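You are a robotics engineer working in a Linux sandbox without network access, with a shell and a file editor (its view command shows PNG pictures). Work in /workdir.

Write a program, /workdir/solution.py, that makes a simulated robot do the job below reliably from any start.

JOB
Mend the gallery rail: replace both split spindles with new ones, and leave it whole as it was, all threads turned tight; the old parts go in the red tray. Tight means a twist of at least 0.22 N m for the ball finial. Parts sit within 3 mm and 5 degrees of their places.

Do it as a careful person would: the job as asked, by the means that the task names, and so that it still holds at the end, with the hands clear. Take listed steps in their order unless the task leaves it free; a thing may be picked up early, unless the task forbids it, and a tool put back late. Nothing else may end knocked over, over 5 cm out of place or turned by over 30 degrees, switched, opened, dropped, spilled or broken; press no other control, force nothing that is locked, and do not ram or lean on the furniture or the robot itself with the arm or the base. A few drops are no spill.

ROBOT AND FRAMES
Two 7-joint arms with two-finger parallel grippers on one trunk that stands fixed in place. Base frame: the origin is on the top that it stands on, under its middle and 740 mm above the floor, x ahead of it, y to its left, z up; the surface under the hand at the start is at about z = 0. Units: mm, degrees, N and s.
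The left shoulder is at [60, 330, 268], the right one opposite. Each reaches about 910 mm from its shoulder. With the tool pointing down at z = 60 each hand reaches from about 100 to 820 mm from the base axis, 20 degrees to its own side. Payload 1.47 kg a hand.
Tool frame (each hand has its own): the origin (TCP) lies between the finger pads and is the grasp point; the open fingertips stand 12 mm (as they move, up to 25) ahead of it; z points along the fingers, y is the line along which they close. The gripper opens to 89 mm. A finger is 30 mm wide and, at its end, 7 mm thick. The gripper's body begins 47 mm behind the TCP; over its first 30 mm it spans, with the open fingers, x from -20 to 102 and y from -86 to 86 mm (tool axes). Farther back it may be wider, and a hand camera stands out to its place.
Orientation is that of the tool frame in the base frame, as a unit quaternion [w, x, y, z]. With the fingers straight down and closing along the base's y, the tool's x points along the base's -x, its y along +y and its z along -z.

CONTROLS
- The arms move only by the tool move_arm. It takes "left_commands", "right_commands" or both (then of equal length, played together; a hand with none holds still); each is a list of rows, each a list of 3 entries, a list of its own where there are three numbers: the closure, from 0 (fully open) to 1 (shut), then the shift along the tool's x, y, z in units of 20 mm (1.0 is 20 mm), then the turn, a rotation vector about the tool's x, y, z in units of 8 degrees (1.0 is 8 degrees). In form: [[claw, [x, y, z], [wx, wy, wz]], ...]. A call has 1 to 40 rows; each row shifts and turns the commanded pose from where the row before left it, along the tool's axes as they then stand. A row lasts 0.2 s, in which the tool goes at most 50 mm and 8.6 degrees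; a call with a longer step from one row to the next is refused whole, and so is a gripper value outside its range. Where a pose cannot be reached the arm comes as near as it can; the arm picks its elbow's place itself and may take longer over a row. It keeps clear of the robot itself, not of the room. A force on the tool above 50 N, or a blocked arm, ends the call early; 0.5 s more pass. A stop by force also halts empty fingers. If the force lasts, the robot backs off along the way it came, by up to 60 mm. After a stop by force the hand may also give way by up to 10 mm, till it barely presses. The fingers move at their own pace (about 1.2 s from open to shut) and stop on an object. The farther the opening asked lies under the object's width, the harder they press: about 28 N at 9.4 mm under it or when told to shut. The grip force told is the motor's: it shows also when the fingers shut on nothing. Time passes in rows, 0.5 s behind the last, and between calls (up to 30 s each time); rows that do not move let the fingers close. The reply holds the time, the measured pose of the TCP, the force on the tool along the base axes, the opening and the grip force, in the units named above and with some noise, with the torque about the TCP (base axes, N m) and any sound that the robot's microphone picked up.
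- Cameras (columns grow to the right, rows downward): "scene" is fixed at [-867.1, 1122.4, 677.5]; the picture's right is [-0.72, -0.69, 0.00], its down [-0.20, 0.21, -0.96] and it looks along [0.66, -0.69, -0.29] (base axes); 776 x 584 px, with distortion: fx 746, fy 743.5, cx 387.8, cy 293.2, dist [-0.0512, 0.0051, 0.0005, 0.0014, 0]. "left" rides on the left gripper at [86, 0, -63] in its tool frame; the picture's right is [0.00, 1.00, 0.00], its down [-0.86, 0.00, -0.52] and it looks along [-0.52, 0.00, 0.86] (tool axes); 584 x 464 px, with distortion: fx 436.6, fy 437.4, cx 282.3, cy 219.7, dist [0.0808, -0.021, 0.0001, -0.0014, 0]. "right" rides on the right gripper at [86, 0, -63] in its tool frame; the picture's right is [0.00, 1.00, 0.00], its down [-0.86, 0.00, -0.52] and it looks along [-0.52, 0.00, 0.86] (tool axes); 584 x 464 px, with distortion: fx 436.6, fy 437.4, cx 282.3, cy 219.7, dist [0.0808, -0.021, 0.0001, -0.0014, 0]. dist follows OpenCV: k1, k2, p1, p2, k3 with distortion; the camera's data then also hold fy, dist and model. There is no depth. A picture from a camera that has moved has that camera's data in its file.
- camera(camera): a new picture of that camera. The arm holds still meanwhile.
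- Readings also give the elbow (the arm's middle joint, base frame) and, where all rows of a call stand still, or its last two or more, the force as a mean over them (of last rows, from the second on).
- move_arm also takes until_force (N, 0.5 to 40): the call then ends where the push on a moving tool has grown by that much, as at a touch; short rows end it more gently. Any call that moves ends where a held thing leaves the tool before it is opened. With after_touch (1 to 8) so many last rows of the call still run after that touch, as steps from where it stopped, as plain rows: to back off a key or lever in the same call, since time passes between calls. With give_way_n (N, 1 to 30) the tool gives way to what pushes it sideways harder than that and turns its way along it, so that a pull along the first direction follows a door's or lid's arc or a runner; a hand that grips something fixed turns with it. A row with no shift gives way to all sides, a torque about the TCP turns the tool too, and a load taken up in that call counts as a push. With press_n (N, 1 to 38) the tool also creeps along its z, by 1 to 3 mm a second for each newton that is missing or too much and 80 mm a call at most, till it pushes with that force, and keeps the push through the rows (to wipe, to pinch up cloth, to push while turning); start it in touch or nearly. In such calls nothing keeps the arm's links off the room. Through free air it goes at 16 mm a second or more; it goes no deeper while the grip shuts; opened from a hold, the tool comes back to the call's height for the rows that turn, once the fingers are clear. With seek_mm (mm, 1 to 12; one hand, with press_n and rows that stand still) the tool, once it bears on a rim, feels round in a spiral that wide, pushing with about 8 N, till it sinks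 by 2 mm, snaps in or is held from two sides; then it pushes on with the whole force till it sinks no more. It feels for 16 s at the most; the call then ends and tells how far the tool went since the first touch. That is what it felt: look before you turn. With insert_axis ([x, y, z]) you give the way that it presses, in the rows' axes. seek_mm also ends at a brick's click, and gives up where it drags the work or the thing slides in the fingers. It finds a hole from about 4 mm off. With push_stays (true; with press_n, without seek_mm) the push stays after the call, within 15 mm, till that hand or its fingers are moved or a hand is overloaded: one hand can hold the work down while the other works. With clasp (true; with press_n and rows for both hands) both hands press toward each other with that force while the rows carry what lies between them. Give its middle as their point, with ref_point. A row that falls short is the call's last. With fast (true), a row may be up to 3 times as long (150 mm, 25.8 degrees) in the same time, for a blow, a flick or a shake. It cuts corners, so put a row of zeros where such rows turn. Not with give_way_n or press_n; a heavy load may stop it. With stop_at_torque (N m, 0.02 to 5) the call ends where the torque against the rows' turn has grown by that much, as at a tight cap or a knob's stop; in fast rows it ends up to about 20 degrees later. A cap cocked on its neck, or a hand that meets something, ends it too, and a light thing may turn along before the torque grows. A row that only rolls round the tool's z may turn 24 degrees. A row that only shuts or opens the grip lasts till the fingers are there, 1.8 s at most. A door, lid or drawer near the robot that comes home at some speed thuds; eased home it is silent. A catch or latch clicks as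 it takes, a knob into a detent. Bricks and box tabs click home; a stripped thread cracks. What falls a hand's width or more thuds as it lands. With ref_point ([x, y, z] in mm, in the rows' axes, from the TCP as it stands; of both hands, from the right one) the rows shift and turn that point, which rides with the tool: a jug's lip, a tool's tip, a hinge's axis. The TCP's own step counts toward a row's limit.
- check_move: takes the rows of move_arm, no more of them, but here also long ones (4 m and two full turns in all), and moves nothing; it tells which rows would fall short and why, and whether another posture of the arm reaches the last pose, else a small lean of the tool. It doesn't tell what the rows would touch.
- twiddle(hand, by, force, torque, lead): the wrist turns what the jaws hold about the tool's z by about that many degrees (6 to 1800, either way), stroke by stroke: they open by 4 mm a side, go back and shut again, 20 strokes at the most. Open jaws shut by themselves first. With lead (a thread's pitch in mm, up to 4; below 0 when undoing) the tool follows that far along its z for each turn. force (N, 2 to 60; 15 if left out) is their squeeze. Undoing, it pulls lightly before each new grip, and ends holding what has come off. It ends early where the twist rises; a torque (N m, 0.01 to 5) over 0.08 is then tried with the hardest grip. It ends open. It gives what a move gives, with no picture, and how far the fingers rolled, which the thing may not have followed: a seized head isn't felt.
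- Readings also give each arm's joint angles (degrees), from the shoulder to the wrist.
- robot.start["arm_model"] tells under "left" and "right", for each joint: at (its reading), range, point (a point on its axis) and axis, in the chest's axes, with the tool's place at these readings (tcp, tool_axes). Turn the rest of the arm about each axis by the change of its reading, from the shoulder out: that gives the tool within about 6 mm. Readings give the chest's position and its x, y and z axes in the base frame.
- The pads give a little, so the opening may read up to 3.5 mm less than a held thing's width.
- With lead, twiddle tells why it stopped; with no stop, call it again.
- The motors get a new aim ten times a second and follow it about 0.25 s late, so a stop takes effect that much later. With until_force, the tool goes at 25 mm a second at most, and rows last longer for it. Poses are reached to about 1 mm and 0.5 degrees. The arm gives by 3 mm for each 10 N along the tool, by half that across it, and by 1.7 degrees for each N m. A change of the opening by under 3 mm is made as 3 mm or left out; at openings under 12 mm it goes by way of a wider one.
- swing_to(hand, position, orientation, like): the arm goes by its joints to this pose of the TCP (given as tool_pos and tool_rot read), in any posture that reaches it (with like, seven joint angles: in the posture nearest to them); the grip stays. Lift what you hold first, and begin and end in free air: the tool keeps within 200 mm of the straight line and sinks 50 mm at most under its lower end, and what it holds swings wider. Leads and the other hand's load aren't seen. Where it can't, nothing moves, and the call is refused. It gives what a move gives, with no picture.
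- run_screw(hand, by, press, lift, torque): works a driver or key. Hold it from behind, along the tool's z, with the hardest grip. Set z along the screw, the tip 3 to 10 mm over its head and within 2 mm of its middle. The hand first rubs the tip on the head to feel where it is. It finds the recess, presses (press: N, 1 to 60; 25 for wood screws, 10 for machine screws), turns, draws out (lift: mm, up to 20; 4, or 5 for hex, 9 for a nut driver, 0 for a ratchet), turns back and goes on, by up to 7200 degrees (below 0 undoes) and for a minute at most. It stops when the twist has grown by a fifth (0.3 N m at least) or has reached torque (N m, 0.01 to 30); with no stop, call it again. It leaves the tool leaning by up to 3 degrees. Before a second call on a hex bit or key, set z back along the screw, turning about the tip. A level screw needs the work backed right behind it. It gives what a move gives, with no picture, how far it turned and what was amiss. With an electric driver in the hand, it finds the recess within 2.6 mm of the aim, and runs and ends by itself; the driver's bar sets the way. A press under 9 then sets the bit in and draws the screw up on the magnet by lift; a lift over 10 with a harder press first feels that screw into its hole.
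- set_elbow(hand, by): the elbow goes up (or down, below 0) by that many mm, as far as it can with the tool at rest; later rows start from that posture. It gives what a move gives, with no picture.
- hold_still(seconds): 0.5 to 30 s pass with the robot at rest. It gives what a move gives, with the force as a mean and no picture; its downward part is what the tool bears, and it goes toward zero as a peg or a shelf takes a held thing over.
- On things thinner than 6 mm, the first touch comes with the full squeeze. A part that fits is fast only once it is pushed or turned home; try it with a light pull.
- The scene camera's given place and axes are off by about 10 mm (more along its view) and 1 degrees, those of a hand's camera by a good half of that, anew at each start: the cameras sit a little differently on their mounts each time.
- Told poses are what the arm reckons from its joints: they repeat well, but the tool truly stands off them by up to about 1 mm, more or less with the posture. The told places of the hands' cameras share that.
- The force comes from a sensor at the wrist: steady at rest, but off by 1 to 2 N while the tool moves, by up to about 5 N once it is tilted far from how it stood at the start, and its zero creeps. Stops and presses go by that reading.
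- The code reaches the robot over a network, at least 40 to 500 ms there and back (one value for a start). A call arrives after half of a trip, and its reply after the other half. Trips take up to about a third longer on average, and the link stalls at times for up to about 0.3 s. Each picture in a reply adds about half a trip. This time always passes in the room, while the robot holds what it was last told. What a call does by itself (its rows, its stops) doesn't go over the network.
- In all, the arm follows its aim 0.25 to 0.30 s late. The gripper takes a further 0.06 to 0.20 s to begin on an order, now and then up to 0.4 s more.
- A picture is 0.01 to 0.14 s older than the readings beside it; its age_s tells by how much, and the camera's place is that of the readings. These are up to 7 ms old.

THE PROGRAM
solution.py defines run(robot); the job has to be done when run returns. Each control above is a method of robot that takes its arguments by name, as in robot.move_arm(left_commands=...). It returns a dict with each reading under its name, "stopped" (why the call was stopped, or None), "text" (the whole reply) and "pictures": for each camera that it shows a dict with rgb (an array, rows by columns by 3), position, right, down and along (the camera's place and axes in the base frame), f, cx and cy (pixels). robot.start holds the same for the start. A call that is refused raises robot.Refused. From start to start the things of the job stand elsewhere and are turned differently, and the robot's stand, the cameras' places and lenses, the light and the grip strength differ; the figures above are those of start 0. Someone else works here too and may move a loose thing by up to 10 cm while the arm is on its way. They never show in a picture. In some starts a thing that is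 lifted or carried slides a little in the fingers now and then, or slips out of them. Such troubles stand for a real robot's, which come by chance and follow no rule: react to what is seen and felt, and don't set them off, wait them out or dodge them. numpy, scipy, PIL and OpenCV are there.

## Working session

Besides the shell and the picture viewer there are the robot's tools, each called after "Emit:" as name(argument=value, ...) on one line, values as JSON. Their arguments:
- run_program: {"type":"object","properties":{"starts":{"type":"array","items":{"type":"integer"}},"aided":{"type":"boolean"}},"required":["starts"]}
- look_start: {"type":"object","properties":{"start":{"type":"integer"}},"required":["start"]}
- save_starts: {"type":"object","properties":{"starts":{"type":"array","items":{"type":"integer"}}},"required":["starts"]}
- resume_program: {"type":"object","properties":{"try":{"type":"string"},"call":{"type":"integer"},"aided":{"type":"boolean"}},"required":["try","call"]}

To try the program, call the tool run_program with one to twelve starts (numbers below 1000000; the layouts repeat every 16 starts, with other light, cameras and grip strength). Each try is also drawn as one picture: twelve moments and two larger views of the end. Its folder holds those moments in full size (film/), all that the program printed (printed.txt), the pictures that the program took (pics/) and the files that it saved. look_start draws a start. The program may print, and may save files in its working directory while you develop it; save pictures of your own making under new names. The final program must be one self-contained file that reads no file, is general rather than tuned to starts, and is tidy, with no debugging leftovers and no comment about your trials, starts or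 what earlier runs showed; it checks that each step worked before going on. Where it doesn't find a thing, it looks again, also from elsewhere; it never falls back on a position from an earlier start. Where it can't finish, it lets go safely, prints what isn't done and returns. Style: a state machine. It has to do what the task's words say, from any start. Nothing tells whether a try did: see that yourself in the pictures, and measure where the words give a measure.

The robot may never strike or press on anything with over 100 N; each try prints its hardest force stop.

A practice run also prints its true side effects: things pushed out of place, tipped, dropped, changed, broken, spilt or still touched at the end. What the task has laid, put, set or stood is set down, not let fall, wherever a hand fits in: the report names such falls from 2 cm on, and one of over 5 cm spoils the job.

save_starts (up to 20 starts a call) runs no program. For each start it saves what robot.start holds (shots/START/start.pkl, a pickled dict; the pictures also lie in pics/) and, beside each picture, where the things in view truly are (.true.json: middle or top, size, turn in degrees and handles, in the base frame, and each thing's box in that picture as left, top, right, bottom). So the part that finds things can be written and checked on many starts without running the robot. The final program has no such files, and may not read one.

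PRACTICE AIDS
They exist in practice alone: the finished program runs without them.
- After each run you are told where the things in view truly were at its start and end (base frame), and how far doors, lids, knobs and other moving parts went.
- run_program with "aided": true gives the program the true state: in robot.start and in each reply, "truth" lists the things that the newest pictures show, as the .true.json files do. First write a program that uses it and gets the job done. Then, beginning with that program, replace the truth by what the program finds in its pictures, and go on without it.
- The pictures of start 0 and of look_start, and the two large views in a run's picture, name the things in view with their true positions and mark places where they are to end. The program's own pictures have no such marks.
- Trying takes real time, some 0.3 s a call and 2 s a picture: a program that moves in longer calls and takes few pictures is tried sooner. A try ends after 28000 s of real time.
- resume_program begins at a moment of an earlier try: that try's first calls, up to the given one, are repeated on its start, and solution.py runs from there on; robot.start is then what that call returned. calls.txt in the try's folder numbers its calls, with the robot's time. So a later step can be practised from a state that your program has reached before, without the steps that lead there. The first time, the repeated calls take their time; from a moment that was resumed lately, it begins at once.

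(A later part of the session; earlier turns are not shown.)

Emit:
run_program(starts=[0,1,8,14,15,16,17,9], aided=true)

```text
start 0: the program ran to its end; ended at 1586 s after 786 calls; force stops 0; side effects: none; picture: runs/040_start0/film.png
truly, at the start (base frame, mm): turned spindle middle [205.0, 140.0, 67.0], turned -90.0 degrees; turned spindle middle [242.0, 303.0, 65.0], turned -90.0 degrees; turned spindle middle [205.0, 30.0, 67.0], turned -90.0 degrees; turned spindle middle [242.0, 247.0, 65.0], turned -90.0 degrees; turned spindle middle [205.0, -135.0, 67.0], turned -90.0 degrees; turned spindle middle [205.0, -190.0, 67.0], turned -90.0 degrees; handrail middle [205.0, -25.0, 122.0], turned -90.0 degrees; ball finial middle [205.0, -25.0, 157.0], turned -90.0 degrees; split spindle middle [205.0, 85.0, 67.0], turned -90.0 degrees; split spindle middle [205.0, -80.0, 67.0], turned -90.0 degrees; rail leaflet middle [522.0, -345.0, 133.0], turned -79.0 degrees; gallery rail base middle [205.0, -25.0, 72.0], turned -90.0 degrees; red tray middle [275.0, -345.0, 20.0], turned -90.0 degrees
truly, at the end (base frame, mm): turned spindle middle [206.0, 141.0, 67.0], turned -90.0 degrees; turned spindle middle [206.0, -79.0, 67.0], turned -45.0 degrees; turned spindle middle [206.0, 30.0, 67.0], turned -90.0 degrees; turned spindle middle [206.0, 85.0, 67.0], turned -90.0 degrees; turned spindle middle [206.0, -135.0, 67.0], turned -90.0 degrees; turned spindle middle [205.0, -190.0, 67.0], turned -90.0 degrees; handrail middle [206.0, -25.0, 122.0], turned -90.0 degrees; ball finial middle [205.0, -25.0, 157.0], turned -60.0 degrees; split spindle middle [273.0, -324.0, 15.0], turned -99.0 degrees; split spindle middle [281.0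, -374.0, 15.0], turned -91.0 degrees; scrap tray top [274.0, -345.0, 4.0], turned -90.0 degrees; rail leaflet middle [522.0, -345.0, 133.0], turned -79.0 degrees; red tray middle [274.0, -345.0, 20.0], turned -90.0 degrees
truly, parts that move: near roller conveyor number twenty-seven roller turns from 0 (shut) to 360 (open) degrees: 0 at the start, 0 to 0 on the way, 0 at the end
PARK: (injected) finial at [526. 235.  56.]
DISCARD: (injected) split at [280. -80. 221.]
DISCARD: (injected) split at [ 306. -262.  144.]
SEAT_SPINDLE: (injected) new at [268.  38. 132.]
MAKE_ROOM: the spindle had to be raked into the open
START_FINIAL: (injected) finial at [344.  88. 190.]
The rail is mended.

start 1: the program ran to its end; ended at 1965 s after 1031 calls; force stops 0; side effects: none; picture: runs/040_start1/film.png
truly, at the start (base frame, mm): turned spindle middle [205.0, 140.0, 67.0], turned -90.0 degrees; turned spindle middle [242.0, 303.0, 65.0], turned -90.0 degrees; turned spindle middle [205.0, 30.0, 67.0], turned -90.0 degrees; turned spindle middle [242.0, 247.0, 65.0], turned -90.0 degrees; turned spindle middle [205.0, -135.0, 67.0], turned -90.0 degrees; turned spindle middle [205.0, -190.0, 67.0], turned -90.0 degrees; handrail middle [205.0, -25.0, 122.0], turned -90.0 degrees; ball finial middle [205.0, -25.0, 157.0], turned -90.0 degrees; split spindle middle [205.0, 85.0, 67.0], turned -90.0 degrees; split spindle middle [205.0, -80.0, 67.0], turned -90.0 degrees; scrap tray top [275.0, -345.0, 4.0], turned -90.0 degrees; rail leaflet middle [529.0, -299.0, 133.0], turned -94.0 degrees; red tray middle [275.0, -345.0, 20.0], turned -90.0 degrees; gallery rail base middle [205.0, -25.0, 72.0], turned -90.0 degrees
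truly, at the end (base frame, mm): turned spindle middle [204.0, 140.0, 67.0], turned -90.0 degrees; turned spindle middle [205.0, -80.0, 67.0], turned -136.0 degrees; turned spindle middle [205.0, 30.0, 67.0], turned -90.0 degrees; turned spindle middle [204.0, 85.0, 67.0], turned -90.0 degrees; turned spindle middle [205.0, -135.0, 67.0], turned -90.0 degrees; turned spindle middle [205.0, -190.0, 67.0], turned -90.0 degrees; handrail middle [205.0, -25.0, 122.0], turned -90.0 degrees; ball finial middle [205.0, -25.0, 157.0], turned -72.0 degrees; split spindle middle [281.0, -319.0, 15.0], turned 89.0 degrees; split spindle middle [280.0, -366.0, 15.0], turned 91.0 degrees; scrap tray top [274.0, -345.0, 4.0], turned -90.0 degrees; red tray middle [274.0, -345.0, 20.0], turned -90.0 degrees; rail leaflet middle [532.0, -299.0, 133.0], turned -95.0 degrees
truly, parts that move: near roller conveyor number twenty-seven roller turns from 0 (shut) to 360 (open) degrees: 0 at the start, 0 to 0 on the way, 0 at the end
PARK: (injected) handrail at [311.  -2. 186.]
DISCARD: (injected) split at [ 308. -352.  150.]
SEAT_SPINDLE: (injected) new at [281. -80. 129.]
SEAT_SPINDLE: the spindle slipped out of the left hand
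SEAT_SPINDLE: the spindle slipped out of the left hand
SEAT_SPINDLE: the spindle slipped out of the left hand
MAKE_ROOM: the handrail had to be raked into the open
SEAT_HANDRAIL: (injected) handrail at [204. -25. 186.]
The rail is mended.

start 8: the program ran to its end; ended at 1836 s after 977 calls; force stops 0; side effects: none; picture: runs/040_start8/film.png
truly, at the start (base frame, mm): turned spindle middle [205.0, 190.0, 67.0], turned -90.0 degrees; turned spindle middle [242.0, 353.0, 65.0], turned -90.0 degrees; turned spindle middle [205.0, 80.0, 67.0], turned -90.0 degrees; turned spindle middle [242.0, 297.0, 65.0], turned -90.0 degrees; turned spindle middle [205.0, -85.0, 67.0], turned -90.0 degrees; turned spindle middle [205.0, -140.0, 67.0], turned -90.0 degrees; handrail middle [205.0, 25.0, 122.0], turned -90.0 degrees; ball finial middle [205.0, 25.0, 157.0], turned -90.0 degrees; split spindle middle [205.0, 135.0, 67.0], turned -90.0 degrees; split spindle middle [205.0, -30.0, 67.0], turned -90.0 degrees; scrap tray top [275.0, -295.0, 4.0], turned -90.0 degrees; rail leaflet middle [528.0, -320.0, 133.0], turned -97.0 degrees; gallery rail base middle [205.0, 25.0, 72.0], turned -90.0 degrees; red tray middle [275.0, -295.0, 20.0], turned -90.0 degrees
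truly, at the end (base frame, mm): turned spindle middle [205.0, 191.0, 67.0], turned -90.0 degrees; turned spindle middle [205.0, -30.0, 67.0], turned 15.0 degrees; turned spindle middle [205.0, 81.0, 67.0], turned -90.0 degrees; turned spindle middle [205.0, 135.0, 67.0], turned 104.0 degrees; turned spindle middle [205.0, -85.0, 67.0], turned -90.0 degrees; turned spindle middle [205.0, -140.0, 67.0], turned -90.0 degrees; handrail middle [205.0, 25.0, 122.0], turned -90.0 degrees; ball finial middle [205.0, 25.0, 157.0], turned 2.0 degrees; split spindle middle [277.0, -278.0, 15.0], turned -87.0 degrees; split spindle middle [280.0, -328.0, 15.0], turned 90.0 degrees; scrap tray top [274.0, -295.0, 4.0], turned -90.0 degrees; rail leaflet middle [529.0, -320.0, 133.0], turned -97.0 degrees; red tray middle [274.0, -295.0, 20.0], turned -90.0 degrees
truly, parts that move: near roller conveyor number twenty-seven roller turns from 0 (shut) to 360 (open) degrees: 0 at the start, 0 to 0 on the way, 0 at the end
PARK: (injected) handrail at [352.  58. 119.]
DISCARD: (injected) split at [ 305. -198.  141.]
SEAT_SPINDLE: (injected) new at [266. 189. 130.]
SEAT_SPINDLE: (injected) new at [255. 205. 131.]
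SEAT_HANDRAIL: (injected) handrail at [204.  26. 186.]
SEAT_HANDRAIL: the handrail slipped out of the left hand
START_FINIAL: (injected) finial at [227.  43. 188.]
The rail is mended.

start 14: the program ran to its end; ended at 1763 s after 944 calls; force stops 0; side effects: none; picture: runs/040_start14/film.png
truly, at the start (base frame, mm): turned spindle middle [205.0, 240.0, 67.0], turned -90.0 degrees; turned spindle middle [242.0, 403.0, 65.0], turned -90.0 degrees; turned spindle middle [205.0, 130.0, 67.0], turned -90.0 degrees; turned spindle middle [242.0, 347.0, 65.0], turned -90.0 degrees; turned spindle middle [205.0, -35.0, 67.0], turned -90.0 degrees; turned spindle middle [205.0, -90.0, 67.0], turned -90.0 degrees; handrail middle [205.0, 75.0, 122.0], turned -90.0 degrees; ball finial middle [205.0, 75.0, 157.0], turned -90.0 degrees; split spindle middle [205.0, 185.0, 67.0], turned -90.0 degrees; split spindle middle [205.0, 20.0, 67.0], turned -90.0 degrees; scrap tray top [275.0, -245.0, 4.0], turned -90.0 degrees; rail leaflet middle [524.0, -206.0, 133.0], turned -89.0 degrees; gallery rail base middle [205.0, 75.0, 72.0], turned -90.0 degrees; red tray middle [275.0, -245.0, 20.0], turned -90.0 degrees
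truly, at the end (base frame, mm): turned spindle middle [205.0, 240.0, 67.0], turned -90.0 degrees; turned spindle middle [205.0, 20.0, 67.0], turned 163.0 degrees; turned spindle middle [205.0, 130.0, 67.0], turned -92.0 degrees; turned spindle middle [205.0, 185.0, 67.0], turned -90.0 degrees; turned spindle middle [205.0, -35.0, 67.0], turned -91.0 degrees; turned spindle middle [206.0, -90.0, 67.0], turned -89.0 degrees; handrail middle [205.0, 75.0, 122.0], turned -90.0 degrees; ball finial middle [205.0, 75.0, 157.0], turned -11.0 degrees; split spindle middle [281.0, -225.0, 15.0], turned 89.0 degrees; split spindle middle [283.0, -270.0, 15.0], turned 90.0 degrees; scrap tray top [275.0, -245.0, 4.0], turned -90.0 degrees; red tray middle [275.0, -245.0, 20.0], turned -90.0 degrees; rail leaflet middle [524.0, -206.0, 133.0], turned -89.0 degrees
truly, parts that move: near roller conveyor number twenty-seven roller turns from 0 (shut) to 360 (open) degrees: 0 at the start, 0 to 0 on the way, 0 at the end
SEAT_SPINDLE: (injected) new at [204. 186. 105.]
SEAT_SPINDLE: (injected) new at [276.  52. 130.]
MAKE_ROOM: the spindle had to be raked into the open
MAKE_ROOM: the spindle had to be raked into the open
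SEAT_HANDRAIL: (injected) handrail at [232.  84. 187.]
START_FINIAL: (injected) finial at [456. 282. 188.]
CHOOSE: the left camera does not get a view of [204. 117.  75.]
The rail is mended.

start 15: the program ran to its end; ended at 1251 s after 697 calls; force stops 0; side effects: none; picture: runs/040_start15/film.png
truly, at the start (base frame, mm): turned spindle middle [205.0, 240.0, 67.0], turned -90.0 degrees; turned spindle middle [242.0, 403.0, 65.0], turned -90.0 degrees; turned spindle middle [205.0, 130.0, 67.0], turned -90.0 degrees; turned spindle middle [242.0, 347.0, 65.0], turned -90.0 degrees; turned spindle middle [205.0, -35.0, 67.0], turned -90.0 degrees; turned spindle middle [205.0, -90.0, 67.0], turned -90.0 degrees; handrail middle [205.0, 75.0, 122.0], turned -90.0 degrees; ball finial middle [205.0, 75.0, 157.0], turned -90.0 degrees; split spindle middle [205.0, 185.0, 67.0], turned -90.0 degrees; split spindle middle [205.0, 20.0, 67.0], turned -90.0 degrees; scrap tray top [275.0, -245.0, 4.0], turned -90.0 degrees; rail leaflet middle [548.0, -166.0, 133.0], turned -75.0 degrees
truly, at the end (base frame, mm): turned spindle middle [205.0, 240.0, 67.0], turned -90.0 degrees; turned spindle middle [205.0, 20.0, 67.0], turned -90.0 degrees; turned spindle middle [205.0, 130.0, 67.0], turned -90.0 degrees; turned spindle middle [205.0, 185.0, 67.0], turned -89.0 degrees; turned spindle middle [205.0, -35.0, 67.0], turned -90.0 degrees; turned spindle middle [205.0, -90.0, 67.0], turned -90.0 degrees; handrail middle [205.0, 75.0, 122.0], turned -90.0 degrees; ball finial middle [205.0, 75.0, 157.0], turned -85.0 degrees; split spindle middle [280.0, -223.0, 15.0], turned -90.0 degrees; split spindle middle [279.0, -266.0, 15.0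], turned 92.0 degrees; scrap tray top [274.0, -245.0, 4.0], turned -90.0 degrees; red tray middle [274.0, -245.0, 20.0], turned -90.0 degrees
truly, parts that move: near roller conveyor number twenty-seven roller turns from 0 (shut) to 360 (open) degrees: 0 at the start, 0 to 0 on the way, 0 at the end
PARK: (injected) finial at [525. 335.  58.]
PARK: (injected) handrail at [374. 228. 185.]
DISCARD: (injected) split at [289.  61. 137.]
MAKE_ROOM: the spindle had to be raked into the open
LIFT: (injected) handrail at [343. 200.  68.]
The rail is mended.

start 16: the program ran to its end; ended at 1031 s after 533 calls; force stops 0; side effects: none; picture: runs/040_start16/film.png
truly, at the start (base frame, mm): turned spindle middle [205.0, 140.0, 67.0], turned -90.0 degrees; turned spindle middle [205.0, 30.0, 67.0], turned -90.0 degrees; turned spindle middle [242.0, 247.0, 65.0], turned -90.0 degrees; turned spindle middle [205.0, -135.0, 67.0], turned -90.0 degrees; handrail middle [205.0, -25.0, 122.0], turned -90.0 degrees; ball finial middle [205.0, -25.0, 157.0], turned -90.0 degrees; split spindle middle [205.0, 85.0, 67.0], turned -90.0 degrees; split spindle middle [205.0, -80.0, 67.0], turned -90.0 degrees; rail leaflet middle [522.0, -345.0, 133.0], turned -79.0 degrees; red tray middle [275.0, -345.0, 20.0], turned -90.0 degrees; gallery rail base middle [205.0, -25.0, 72.0], turned -90.0 degrees
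truly, at the end (base frame, mm): turned spindle middle [204.0, 140.0, 67.0], turned -90.0 degrees; turned spindle middle [205.0, -80.0, 67.0], turned -90.0 degrees; turned spindle middle [205.0, 30.0, 67.0], turned -90.0 degrees; turned spindle middle [205.0, 85.0, 67.0], turned -90.0 degrees; turned spindle middle [205.0, -135.0, 67.0], turned -90.0 degrees; turned spindle middle [205.0, -190.0, 67.0], turned -90.0 degrees; handrail middle [205.0, -25.0, 122.0], turned -90.0 degrees; ball finial middle [205.0, -25.0, 157.0], turned -58.0 degrees; split spindle middle [281.0, -325.0, 15.0], turned 90.0 degrees; split spindle middle [273.0, -367.0, 15.0], turned -91.0 degrees; scrap tray top [275.0, -345.0, 4.0], turned -90.0 degrees; rail leaflet middle [526.0, -345.0, 133.0], turned -80.0 degrees; red tray middle [275.0, -345.0, 20.0], turned -90.0 degrees
truly, parts that move: near roller conveyor number twenty-seven roller turns from 0 (shut) to 360 (open) degrees: 0 at the start, 0 to 0 on the way, 0 at the end
DISCARD: (injected) split at [ 298. -236.  209.]
START_FINIAL: (injected) finial at [524. 234. 188.]
The rail is mended.

start 17: the program ran to its end; ended at 1728 s after 876 calls; force stops 0; side effects: none; picture: runs/040_start17/film.png
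truly, at the start (base frame, mm): turned spindle middle [205.0, 140.0, 67.0], turned -90.0 degrees; turned spindle middle [242.0, 303.0, 65.0], turned -90.0 degrees; turned spindle middle [205.0, 30.0, 67.0], turned -90.0 degrees; turned spindle middle [242.0, 247.0, 65.0], turned -90.0 degrees; turned spindle middle [205.0, -135.0, 67.0], turned -90.0 degrees; turned spindle middle [205.0, -190.0, 67.0], turned -90.0 degrees; handrail middle [205.0, -25.0, 122.0], turned -90.0 degrees; ball finial middle [205.0, -25.0, 157.0], turned -90.0 degrees; split spindle middle [205.0, 85.0, 67.0], turned -90.0 degrees; split spindle middle [205.0, -80.0, 67.0], turned -90.0 degrees; scrap tray top [275.0, -345.0, 4.0], turned -90.0 degrees; rail leaflet middle [529.0, -299.0, 133.0], turned -94.0 degrees; red tray middle [275.0, -345.0, 20.0], turned -90.0 degrees; gallery rail base middle [205.0, -25.0, 72.0], turned -90.0 degrees
truly, at the end (base frame, mm): turned spindle middle [204.0, 141.0, 67.0], turned -79.0 degrees; turned spindle middle [205.0, -80.0, 67.0], turned -90.0 degrees; turned spindle middle [205.0, 30.0, 67.0], turned -90.0 degrees; turned spindle middle [205.0, 86.0, 67.0], turned -105.0 degrees; turned spindle middle [205.0, -135.0, 67.0], turned -90.0 degrees; turned spindle middle [206.0, -190.0, 67.0], turned -90.0 degrees; handrail middle [205.0, -25.0, 122.0], turned -90.0 degrees; ball finial middle [205.0, -25.0, 157.0], turned -176.0 degrees; split spindle middle [276.0, -325.0, 15.0], turned -89.0 degrees; split spindle middle [270.0, -357.0, 15.0], turned -101.0 degrees; scrap tray top [275.0, -345.0, 4.0], turned -90.0 degrees; red tray middle [275.0, -345.0, 20.0], turned -90.0 degrees; rail leaflet middle [529.0, -299.0, 133.0], turned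 -94.0 degrees
truly, parts that move: near roller conveyor number twenty-seven roller turns from 0 (shut) to 360 (open) degrees: 0 at the start, 0 to 0 on the way, 0 at the end
PARK: (injected) finial at [370. 109. 152.]
PARK: (injected) handrail at [312.  -3. 187.]
DISCARD: (injected) split at [ 289. -141.  223.]
DISCARD: (injected) split at [285.  36. 170.]
SEAT_SPINDLE: (injected) new at [262. 166. 131.]
The rail is mended.

start 9: the program ran to its end; ended at 859 s after 442 calls; force stops 0; side effects: none; picture: runs/040_start9/film.png
truly, at the start (base frame, mm): turned spindle middle [205.0, 240.0, 67.0], turned -90.0 degrees; turned spindle middle [242.0, 403.0, 65.0], turned -90.0 degrees; turned spindle middle [205.0, 130.0, 67.0], turned -90.0 degrees; turned spindle middle [242.0, 347.0, 65.0], turned -90.0 degrees; turned spindle middle [205.0, -35.0, 67.0], turned -90.0 degrees; turned spindle middle [205.0, -90.0, 67.0], turned -90.0 degrees; handrail middle [205.0, 75.0, 122.0], turned -90.0 degrees; ball finial middle [205.0, 75.0, 157.0], turned -90.0 degrees; split spindle middle [205.0, 185.0, 67.0], turned -90.0 degrees; split spindle middle [205.0, 20.0, 67.0], turned -90.0 degrees; scrap tray top [275.0, -245.0, 4.0], turned -90.0 degrees; rail leaflet middle [562.0, -180.0, 133.0], turned -108.0 degrees; gallery rail base middle [205.0, 75.0, 72.0], turned -90.0 degrees; red tray middle [275.0, -245.0, 20.0], turned -90.0 degrees
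truly, at the end (base frame, mm): turned spindle middle [204.0, 240.0, 67.0], turned -90.0 degrees; turned spindle middle [242.0, 403.0, 65.0], turned -90.0 degrees; turned spindle middle [204.0, 129.0, 67.0], turned -90.0 degrees; turned spindle middle [320.0, 182.0, 11.0], turned 172.0 degrees; turned spindle middle [204.0, -35.0, 67.0], turned -90.0 degrees; turned spindle middle [204.0, -90.0, 67.0], turned -90.0 degrees; handrail middle [357.0, 105.0, 10.0], turned -89.0 degrees; ball finial middle [440.0, 224.0, 16.0], turned 134.0 degrees; split spindle middle [279.0, -220.0, 15.0], turned 89.0 degrees; split spindle middle [283.0, -267.0, 15.0], turned 90.0 degrees; scrap tray top [275.0, -245.0, 4.0], turned -90.0 degrees; red tray middle [275.0, -245.0, 20.0], turned -90.0 degrees
truly, parts that move: near roller conveyor number twenty-seven roller turns from 0 (shut) to 360 (open) degrees: 0 at the start, 0 to 0 on the way, 0 at the end
PARK: (injected) finial at [310. 163. 188.]
PARK: (injected) handrail at [363. 106.  56.]
SEAT_SPINDLE: (injected) new at [272. 212. 130.]
PARK: there is no free place for the handrail
PARK: there is no free place for the handrail
PARK: there is no free place for the handrail
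PARK: there is no free place for the handrail
PARK: there is no free place for the handrail
PARK: there is no free place for the handrail
PARK: there is no free place for the handrail
Not done: a sound spindle is missing from the rail; the handrail is not on; the finial is not on and tight.
```

```bash
cd /workdir && ls dev && wc -l dev/p_*.py && cat dev/build.sh && ls runs 2>/dev/null | tail -20; ls
```

```text
a1.py
a2.py
build.sh
cam0.py
dump.py
e1.py
e2.py
e3.py
e4.py
e5.py
ed.py
final.py
flip.py
g1.py
g10.py
g11.py
g12.py
g13.py
g14.py
g15.py
g16.py
g17.py
g18.py
g19.py
g2.py
g20.py
g3.py
g4.py
g5.py
g6.py
g7.py
g8.py
g9.py
good_021.py
good_030.py
h.py
h2.py
inj.py
inj2.py
inj3.py
kin.py
leaf.py
lib0.py
mont.py
mounts.pkl
overlay.py
p_arm.py
p_bench.py
p_find.py
p_geom.py
p_head.py
p_job.py
p_parts.py
p_vision.py
s1.py
s2.py
short.py
sum.py
t1.py
t2.py
t3.py
t4.py
t5.py
t6.py
t7.py
t8.py
t9.py
x1.py
x2.py
  211 dev/p_arm.py
  134 dev/p_bench.py
  123 dev/p_find.py
   87 dev/p_geom.py
   16 dev/p_head.py
  706 dev/p_job.py
   82 dev/p_parts.py
  197 dev/p_vision.py
 1556 total
cd /workdir/dev; touch p_head.py; cat p_head.py p_geom.py p_parts.py p_vision.py p_find.py p_arm.py p_bench.py p_job.py > final.py
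if [ "$1" = final ]; then cp final.py ../solution.py; else cat final.py overlay.py $1 > ../solution.py; fi
python -m py_compile ../solution.py && wc -l final.py; rm -rf ../__pycache__
032_start200
032_start206
032_start207
032_start208
032_start209
033_start208
034_start209
035_start208
036_start209
037_start209
038_start209
039_start209
040_start0
040_start1
040_start14
040_start15
040_start16
040_start17
040_start8
040_start9
dev
pics
runs
shots
solution.py
start0
view
```

```bash
cd /workdir && cat dev/p_head.py dev/p_geom.py dev/p_parts.py dev/p_arm.py
```

```text
"""Mends the gallery rail: replaces both split spindles with new ones and puts the old ones in the red tray.

The job is a state machine (see State and Job). After SURVEY, each errand starts from CHOOSE, which looks the rail
over and picks what is still to do:

    finial off           GRASP, UNSCREW, LIFT, PARK
    handrail off         GRASP, LIFT, PARK
    split spindle out    GRASP, LIFT, DISCARD
    new spindle in       GRASP, LIFT, SEAT_SPINDLE
    handrail on          GRASP, LIFT, SEAT_HANDRAIL
    finial on            GRASP, LIFT, START_FINIAL, TIGHTEN

A part that has fallen or was moved leads to SEARCH, and from there, if the way it lies asks for it, to MAKE_ROOM or
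TURN_OVER. Any other failed check leads to BACK_OFF. Things are measured by fitting the outlines of their shapes to
the pictures of the hand cameras. Units are mm, degrees and N.
"""
from collections import Counter
from contextlib import suppress
from enum import Enum
from functools import cache
from itertools import islice, product

import cv2
import numpy as np
from scipy import ndimage
from scipy.spatial.distance import cdist
from scipy.spatial.transform import Rotation

X, Y, Z = np.eye(3)
ASKEW = X + 2 * Y + 3 * Z


# ---------------------------------------------------------------- geometry

def pose(place=(0, 0, 0), axes=np.eye(3)):
    """A rigid transform as a 4 x 4 matrix."""
    matrix = np.eye(4)
    matrix[:3, :3], matrix[:3, 3] = axes, place
    return matrix


def turn(vector):
    """The rotation matrix of a rotation vector in degrees."""
    return Rotation.from_rotvec(vector, degrees=True).as_matrix()


def turn_vector(axes):
    return Rotation.from_matrix(axes).as_rotvec(degrees=True)


def nudge(six):
    """The transform of three shifts (mm) and three turns (degrees)."""
    return pose(six[:3], turn(six[3:]))


def apply(matrix, points):
    return np.asarray(points, float) @ matrix[:3, :3].T + matrix[:3, 3]


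def heading(vector):
    return np.degrees(np.arctan2(vector[1], vector[0]))


def wrap(angle, middle=0, period=360):
    """The like angle that lies nearest to `middle`."""
    return middle + (angle - middle + period / 2) % period - period / 2


def lean(axes):
    """The angle between a frame's z and the vertical."""
    return np.degrees(np.arccos(np.clip(axes[2, 2], -1, 1)))


def axes_along(axis, first=X):
    """Axes with z along `axis` and x as near to `first` as it can be."""
    return Rotation.align_vectors([axis, first], [Z, X], [np.inf, 1])[0].as_matrix()


def grid(*ticks):
    return np.stack(np.meshgrid(*ticks, indexing='ij'), axis=-1).astype(float)


inverse = np.linalg.inv
length = np.linalg.norm


def lathe(profile, sides=32):
    """A turned solid as convex pieces, from its (height, radius) profile."""
    angle = np.linspace(0, 2 * np.pi, sides, endpoint=False)
    rings = [np.c_[r * np.cos(angle), r * np.sin(angle), np.full(sides, z)] for z, r in profile]
    return [np.vstack(pair) for pair in zip(rings, rings[1:])]


def bar(section, half_length, pieces=1):
    """A bar along y as convex pieces, from its (height, half width) section."""
    cuts = np.linspace(-half_length, half_length, pieces + 1)
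    return [np.array([(side * half, y, z) for z, half in section for side in (-1, 1) for y in ends])
            for ends in zip(cuts, cuts[1:])]


def block(xs, ys, zs):
    """An upright block as one convex piece."""
    return [grid(xs, ys, zs).reshape(-1, 3)]


# ---------------------------------------------------------------- the parts

# Turned parts as (height, radius). A spindle starts at the tip of its lower tenon, the finial at its foot.
SPINDLE = [(0, 2.6), (3, 4.4), (12, 4.4), (12, 10.5), (20.5, 10.6), (22.7, 7.1), (26.3, 9.5), (27.5, 6.3),
           (35.3, 10.3), (39.6, 11.7), (43, 11.8), (48.5, 11), (56, 8.9), (67, 6.9), (77.2, 5.7), (80.6, 8.9),
           (83, 6.6), (86, 9.4), (102, 9.4), (102, 4.5), (110.3, 4.5), (113.2, 2.7)]
FINIAL = [(0, 15.2), (4.9, 15.6), (8, 11.4), (12, 10.1), (16, 11.7), (20.3, 15.3), (24.6, 16.9), (28.7, 17.5),
          (33.1, 17), (37.7, 15.4), (41.2, 12.8), (44.5, 8.5), (45.5, 3.1), (48, 3), (50.3, 2.3)]
SHAPES = {
    'spindle': lathe(SPINDLE),
    'finial': lathe(FINIAL),
    'handrail': bar([(0, 18.7), (3.5, 20.1), (11.1, 20.4), (16.5, 19.4), (20, 16.2)], 190, 12),
    'base': bar([(15, 28.9), (21.7, 28)], 194.8, 12),
    'fence': block((-43, 43), (-186, 186), (1, 14)) + block((-20, 20), (-209, 209), (1, 14)),
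    'post': bar([(0, 16.5), (92, 16.5)], 16.5) + bar([(0, 19), (14, 19)], 19) + bar([(78, 19), (83, 19)], 19)
    + lathe([(92, 4), (123, 4)]),
    'tray': block((-64, 64), (-94, 94), (0, 4))
    + block((-64, -58), (-94, 94), (0, 40)) + block((58, 64), (-94, 94), (0, 40))
    + block((-64, 64), (-94, -88), (0, 40)) + block((-64, 64), (88, 94), (0, 40)),
}
SLOTS = (-165, -110, -55, 55, 110, 165)
BASE_TOP = 22
SEATS = {'spindle': 10, 'handrail': 112, 'finial': 132}
WIDTHS = {'spindle': 18.5, 'finial': 33.5, 'handrail': 39}
# A tint is log(red / green), log(green / blue) against the grey table; each runs from its sheen to its full colour.
TINTS = {
    'grey': [(-0.01, -0.01), (0.01, 0.01)],
    'split': [(0.09, 0.18), (0.13, 0.23)],
    'pale': [(0.17, 0.26), (0.23, 0.36)],
    'dark': [(0.17, 0.10), (0.32, 0.30)],
    'new': [(0.36, 0.25), (0.48, 0.43)],
    'red': [(0.5, 0.07), (1.2, 0.3)],
}


class Part:
    """A thing of a known shape and tint, and where it is."""

    def __init__(self, shape, tint, where):
        self.shape, self.tint, self.pose = shape, tint, where

    @property
    def place(self):
        return self.pose[:3, 3]

    @property
    def corners(self):
        return np.vstack(SHAPES[self.shape])

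    @property
    def middle(self):
        return apply(self.pose, (self.corners.min(axis=0) + self.corners.max(axis=0)) / 2)

    @property
    def lowest(self):
        return apply(self.pose, self.corners)[:, 2].min()

    @property
    def showing(self):
        """The pieces that make its outline: a standing spindle hides its lower tenon."""
        return SHAPES[self.shape][3 * (self.shape == 'spindle' and lean(self.pose) < 30):]

    def width(self, tool):
        """How wide it is between the fingers of a tool that grips it."""
        edgewise = self.shape == 'handrail' and abs(tool[:3, 1] @ self.pose[:3, 2]) > 0.7
        return 20 if edgewise else WIDTHS[self.shape]

    def level_out(self):
        """Makes the pose level if it is so as nearly as pictures can tell. Returns whether it is level."""
        across, along, up = self.pose[2, :3]
        doubt = 0.044 if self.shape == 'spindle' else 0.2
        if np.hypot(across, along) > doubt or (self.shape == 'handrail' and abs(along) > 0.02):
            return False
        self.pose = pose(self.place, axes_along(up * Z, self.pose[:3, 0]))
        return True


def fingertips(opening):
    """How far the fingertips stand ahead of the TCP: they move on an arc."""
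    return 25 - 13 * (opening / 89) ** 3


# ---------------------------------------------------------------- the arms

class Trouble(Exception):
    """A step did not come out as it should."""


class Dropped(Trouble):
    """A part has left the hand, or is not where it was."""


class OutOfSight(Trouble):
    """The arm cannot bring its camera to bear on a place."""


DOWN = turn(180 * X)
SHOULDERS = {'left': np.array([60, 330, 268]), 'right': np.array([60, -330, 268])}


def facing(yaw, pitch=0):
    """Tool axes with the fingers down and the camera toward `yaw`, then pitched so that the camera sinks."""
    return turn(yaw * Z) @ DOWN @ turn(-pitch * Y)


def bearing(axes):
    """The yaw of tool axes, whichever way they lean."""
    _, _, z, w = Rotation.from_matrix(axes @ DOWN).as_quat()
    return 2 * np.degrees(np.arctan2(z, w))


def shifted(where, shift):
    return pose(shift) @ where


def raised(where, height):
    return shifted(where, max(0, height - where[2, 3]) * Z)


def box(xs, ys, zs, gap):
    return grid(*(np.linspace(low, high, int((high - low) / gap) + 2) for low, high in (xs, ys, zs))).reshape(-1, 3)


@cache
def hand_points(opening):
    """Points that fill the fingers with their links, the gripper's body, the wrist and the camera (tool frame)."""
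    pad = [box((-11, 11), (0, 7), (-1, 0), 6), box((-15, 15), (0, 7), (-20, -4), 6),
           box((-13, 13), (0, 14), (-45, -5), 8)]
    links = [box((-11, 11), (0, 16 + out), (-44 - out, -42 - out), 8) for out in range(2, 36, 8)]
    finger = np.vstack(pad + links) + [0, opening / 2, fingertips(opening)]
    body = [box((-24, 24), (-56, 56), (-90, -47), 8), box((-40, 40), (-56, 56), (-160, -90), 12),
            box((-60, -30), (-28, 28), (-125, -74), 7)]
    wrist = [box((-50, 50), (-50, 50), (-220, -160), 25), box((-95, 95), (-95, 95), (-290, -220), 32)]
    camera = [box((62, 108), (-18, 18), (-100, -48), 12), box((40, 62), (-6, 6), (-125, -100), 12)]
    return np.vstack([finger, finger * [1, -1, 1], *body, *wrist, *camera])


class Arm:
    """One arm with its gripper and camera. `aim` is the pose last commanded, from which the next rows start."""

    def __init__(self, robot, side):
        self.robot, self.side, self.sign = robot, side, 1 if side == 'left' else -1
        self.eye, self.claw, self.held, self.hold = Eye(), 0.0, None, None
        self.note(robot.start)
        self.resync()
        told = robot.start['pictures'][side]
        self.lens_place, self.lens_axis = apply(inverse(self.tool), told['position']), told['along'] @ self.tool[:3, :3]

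    def note(self, reply):
        w, x, y, z = reply[self.side + '_tool_rot']
        self.tool = pose(reply[self.side + '_tool_pos'], Rotation.from_quat([x, y, z, w]).as_matrix())
        self.opening, self.force = reply[self.side + '_opening'], reply[self.side + '_force']
        self.roll = reply[self.side + '_joint angles'][6]
        if self.held:
            self.held.pose = self.tool @ self.hold
        return reply['stopped'] or ''

    def resync(self):
        """Goes on from where the tool is, after a call that chose its own way."""
        self.aim = self.tool
        self.yaw = wrap(bearing(self.tool[:3, :3]), self.outward(self.tool) + self.sign * self.roll)

    def rows(self, path):
        steps = [inverse(before) @ after for before, after in zip(path, path[1:])]
        return [[self.claw, (step[:3, 3] / 20).tolist(), (turn_vector(step[:3, :3]) / 8).tolist()] for step in steps]

    def send(self, rows, **options):
        """Plays rows. Returns whether they ended early as the options ask; any other stop is trouble."""
        stop = self.note(self.robot.move_arm(**{self.side + '_commands': rows}, **options))
        if stop:
            self.resync()
        if self.held and ('left the tool' in stop or self.opening < self.held.width(self.tool) / 2):
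            raise Dropped(f'the {self.held.shape} slipped out of the {self.side} hand')
        if stop and not ('as was asked' in stop or 'bears again' in stop):
            raise Trouble(f'the {self.side} arm was stopped: {stop}')
        return bool(stop)

    def outward(self, where):
        """The yaw at which the wrist is in the middle of its range there."""
        return heading(where[:3, 3] - SHOULDERS[self.side])

    def strain(self, where):
        """How far the wrist would be beyond the reach that leaves the elbow bent."""
        return max(length(apply(where, -270 * Z) - SHOULDERS[self.side]) - 690, 0)

    def yaw_for(self, target):
        """The target's yaw within the range that the wrist turns through."""
        yaw = wrap(bearing(target[:3, :3]), self.yaw)
        return yaw if abs(yaw - self.yaw) < 10 else wrap(yaw, self.outward(target))

    def path(self, target, step=30):
        """Poses on a straight line from the aim to the target."""
        ends = [np.r_[where[:3, 3], yaw, turn_vector(facing(yaw).T @ where[:3, :3])]
                for where, yaw in ((self.aim, self.yaw), (target, self.yaw_for(target)))]
        change = ends[1] - ends[0]
        count = int(max(length(change[:3]) / step, (abs(change[3]) + length(change[4:])) / 8)) + 1
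        return [pose(mark[:3], facing(mark[3]) @ turn(mark[4:])) for mark in np.linspace(*ends, count + 1)]

    def reaches(self, *targets):
        """Whether the arm can follow straight lines through the targets."""
        aim, yaw, path = self.aim, self.yaw, [self.aim]
        for target in targets:
            legs = self.path(target)
            path += legs[:0:-8][::-1]
            self.aim, self.yaw = target, self.yaw_for(target)
        self.aim, self.yaw = aim, yaw
        try:
            return 'fall short' not in self.robot.check_move(**{self.side + '_commands': self.rows(path)})['text']
        except self.robot.Refused:
            return False

    def go(self, target, step=30, **options):
        """Goes straight to the target. Returns whether a touch ended the move."""
        rows, yaw = self.rows(self.path(target, step)), self.yaw_for(target)
        for first in range(0, len(rows), 40):
            if self.send(rows[first:first + 40], **options):
                return True
        miss = inverse(target) @ self.tool
        miss = np.r_[miss[:3, 3], turn_vector(miss[:3, :3])]
        self.aim, self.yaw = target @ nudge(miss / 4), yaw
        if length(miss[:3]) > 1.5 or length(miss[3:]) > 0.8:
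            self.resync()
        return False

    def reach(self, target, step=30, **options):
        """Goes to a target in free air and makes sure that it is there."""
        for _ in range(3):
            if self.go(target, step, **options) or length(self.force) > 14:
                raise Trouble(f'the {self.side} hand has met something')
            if self.aim is not self.tool:
                return
        if length(self.tool[:3, 3] - target[:3, 3]) > 4 or lean(self.tool.T @ target) > 3:
            raise Trouble(f'the {self.side} arm does not reach {target[:3, 3].round()}')

    def ease(self, target):
        """The same close to things: slowly, and ready to stop at a touch."""
        self.reach(target, 5, until_force=8)

    def feel(self, shift, force, step=2):
        """Moves slowly by the shift until it touches. Returns whether it did."""
        return self.go(shifted(self.aim, shift), step, until_force=force)

    def press(self, force, shift=np.zeros(3), roll=0, **options):
        """Presses straight down, shifting and rolling about the tool's z meanwhile."""
        row = [self.claw, (shift @ self.aim[:3, :3] / 200).tolist(), [0, 0, roll / 80]]
        self.send([row] * 10, press_n=force, insert_axis=(-self.aim[2, :3]).tolist(), **options)
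        self.resync()

    def grip(self, opening):
        self.claw = float(np.clip(1 - opening / 89, 0, 1))
        self.send([[self.claw, [0, 0, 0], [0, 0, 0]]])

    def take(self, part):
        """Shuts the fingers on a part, which draws its middle line between the pads."""
        hold, line = inverse(self.tool) @ part.pose, part.pose[:3, 1 if part.shape == 'handrail' else 2]
        between = apply(inverse(self.tool), part.middle + line * (line @ (self.tool[:3, 3] - part.middle)))
        self.grip(0)
        if not -3 < self.opening - part.width(self.tool) < 6:
            raise Dropped(f'the fingers did not close on the {part.shape}')
        self.held, self.hold = part, shifted(hold, -between[1] * Y)

    def let_go(self):
        width, self.held = self.opening, None
        self.grip(width + 20)

    def twiddle(self, **options):
        """Turns what is between the jaws. Returns why it stopped."""
        stop = self.note(self.robot.twiddle(hand=self.side, force=30, **options))
        self.resync()
        return stop

    def look(self):
        picture = self.robot.camera(camera=self.side)['pictures'][self.side]
        return View(picture, self.eye, self.tool, None if self.held else self.opening)

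    def viewpoint(self, point, yaw, slant, distance):
        """The tool pose from which the camera looks at a point, `slant` degrees off the vertical."""
        axes = facing(yaw, slant + np.degrees(np.arcsin(self.lens_axis[0])))
        return pose(point - axes @ (self.lens_place + distance * self.lens_axis), axes)

    @property
    def resting(self):
        return pose([300, 430 * self.sign, 400], facing(0))

    def unwind(self):
        """Rises and swings to its resting place, in a posture that leaves the wrist room to turn."""
        self.go(raised(self.aim, 400))
        x, y, z, w = Rotation.from_matrix(self.resting[:3, :3]).as_quat().tolist()
        self.note(self.robot.swing_to(hand=self.side, position=self.resting[:3, 3].tolist(), orientation=[w, x, y, z],
                                      like=[15 * self.sign, -40, 0, 122, 0, 97, 10 * self.sign]))
        self.resync()
```

```bash
cd /workdir && cat dev/p_bench.py
```

```text
# ---------------------------------------------------------------- what is known of the bench

TALL, STEEP = 280, 2.2


class Bench:
    """Where everything stands. The rail's frame lies on the table under the post, with y along the rail."""

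    def __init__(self, frame):
        self.base, self.fence = Part('base', 'pale', frame), Part('fence', 'grey', frame)
        self.post = Part('post', 'pale', frame @ pose(20 * Z))
        self.handrail = Part('handrail', 'dark', self.seat('handrail'))
        self.finial = Part('finial', 'new', self.seat('finial'))
        self.spindles, self.tray, self.lost, self.laid = [], None, [], []
        self.ground = np.zeros(TABLE.shape[:2], np.float32)

    def seat(self, shape, slot=0):
        return self.base.pose @ pose([0, slot, SEATS[shape]])

    @property
    def front(self):
        return heading(self.base.pose[:, 0])

    @property
    def loose(self):
        return [part for part in (self.handrail, self.finial, *self.spindles) if part not in self.lost]

    @property
    def scene(self):
        return [self.base, self.fence, self.post, *self.loose] + [self.tray] * bool(self.tray)

    def slot_of(self, part):
        """Where along the rail the part's nearest seat is."""
        along = apply(inverse(self.base.pose), part.place)[1]
        return min(SLOTS, key=lambda slot: abs(slot - along)) if part.shape == 'spindle' else 0

    def offset(self, part):
        """The part's pose in the frame of its nearest seat."""
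        return inverse(self.seat(part.shape, self.slot_of(part))) @ part.pose

    def seated(self, part):
        offset = self.offset(part)
        ends = apply(offset, [-165 * Y, 165 * Y])[:, 2] if part is self.handrail else 0
        return part not in self.lost and length(offset[:3, 3]) < 2.5 and lean(offset) < 4 and np.abs(ends).max() < 2.5

    def on_stud(self, part):
        """Whether the post's stud is in the hole of the finial or the handrail."""
        x, y, z = self.offset(part)[:3, 3]
        return part not in self.lost and np.hypot(x, y) < 4 and -4 < z < 14

    def off_rail(self, part):
        """Whether the part lies where it does not hinder the work on the spindles."""
        x, y, z = np.abs(apply(inverse(self.base.pose) @ part.pose, part.corners)).T
        return z.max() < 65 and not np.any((x < 46) & (y < 216))

    def in_tray(self, part):
        ends = apply(inverse(self.tray.pose) @ part.pose, [0 * Z, 113 * Z])
        return part not in self.lost and np.all(np.abs(ends) < [68, 98, 45])

    def old_parts_left(self):
        old = [part for part in self.spindles if part.tint == 'split']
        return [part for part in old if not (part in self.laid and self.in_tray(part))]

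    def empty_slots(self):
        filled = [self.slot_of(part) for part in self.spindles if part.tint == 'new' and self.seated(part)]
        return [slot for slot in SLOTS if slot not in filled]

    def lose(self, part):
        if part not in self.lost:
            self.lost.append(part)

    def fit_rail(self, views, spread=(2, 2, 0, 0, 0, 0.5), **options):
        """Fits the base with all that is seated on it."""
        before, mounted = self.base.pose, [part for part in self.loose if self.seated(part)]
        support = fit(views, [self.base, *mounted], spread, self.scene, **options)
        for part in (self.fence, self.post):
            part.pose = self.base.pose @ inverse(before) @ part.pose
        return support

    def measure(self, views, part, spread=(4, 4, 3, 3, 3, 4)):
        """Fits a part that is at rest about where it was. Returns whether it is there."""
        fit(views, [part], spread, self.scene, (14, 9, 5, 3, 2), pose(part.middle))
        tips = not part.level_out()
        spread = np.multiply(spread, [1, 1, 1, tips, tips, 1])
        support = fit(views, [part], spread, self.scene, (3, 2), pose(part.middle))
        if part is self.handrail and not self.on_stud(part):
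            centre_on_hole(views[-1], part)
        return support > 0.5 and cover(views, part, self.scene) > 0.6

    def chart_ground(self, views):
        """Heights of all that has no model: the spares' stand is low, anything as broad as the leaflet rises steeply
        from its front edge, and the rest is a mound."""
        free, taken = votes(views, TABLE, 'grey', self.scene)
        self.ground[:] = 0
        for patch in patches(views, 'pale', 20, self.scene, least=1000):
            if length(patch.mean(axis=0) - self.base.place) < 420 and np.ptp(patch, axis=0).max() < 160:
                cv2.fillConvexPoly(self.ground, cv2.convexHull(cells(patch).astype(np.int32)), 22)
        ahead = TABLE[..., 0] - self.base.place[0]
        unknown = (free == 0) & ((taken > 1) | (ahead > 200)) & (ahead > -80)
        unknown, apart = (ndimage.binary_opening(unknown & (self.relief(gap) == 0), iterations=4) for gap in (2, 20))
        broad = ndimage.binary_opening(ndimage.binary_closing(unknown, iterations=12), iterations=16)
        mounds = apart & ~ndimage.binary_dilation(broad, iterations=3)
        ramp = np.zeros_like(self.ground)
        for row in range(1, len(ramp)):
            ramp[row] = (ndimage.maximum_filter1d(ramp[row - 1], 3) + STEEP * CELL) * broad[row]
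        ramp[mounds] = 20 + STEEP * CELL * ndimage.distance_transform_edt(mounds)[mounds]
        self.ground = np.maximum(self.ground, np.minimum(ramp, TALL))
        for shoulder in SHOULDERS.values():
            self.ground[length(TABLE[..., :2] - shoulder[:2], axis=-1) < 75] = shoulder[2] + 75

    def relief(self, margin, without=None):
        """A chart of how high things stand, each widened by the margin."""
        heights = np.zeros_like(self.ground)
        pieces = [apply(part.pose, piece) for part in self.scene if part is not without for piece in SHAPES[part.shape]]
        for piece in sorted(pieces, key=lambda piece: piece[:, 2].max()):
            cv2.fillConvexPoly(heights, cv2.convexHull(np.rint(cells(piece)).astype(np.int32)), piece[:, 2].max())
        return ndimage.maximum_filter(np.maximum(heights, self.ground), 2 * (margin // CELL) + 1)

    def ways_out(self, part):
        """The level shifts that a lying part can make without climbing, each with the room that it then has."""
        heights, corners = self.relief(0, part), apply(part.pose, part.corners)
        room = np.minimum(CELL * ndimage.distance_transform_edt((heights < 5) & (self.relief(50, part) < 70)), 60)
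        room[TABLE[..., 0] < self.base.place[0] + 30] *= 0.3
        shifts = [distance * turn(angle * Z)[:, 0] for angle in range(0, 360, 30) for distance in (40, 24)]
        climbs = [-min(headroom(corners + share * shift, heights) for share in (0.3, 0.6, 1)) for shift in shifts]
        return [(shift, read(room, cells(corners + shift)).mean())
                for shift, climb in zip(shifts, climbs) if climb < max(min(climbs), 0) + 4]


def headroom(points, heights):
    """How far the lowest of the points stays above what is under it."""
    return np.min(points[:, 2] - read(heights, cells(points)))
```

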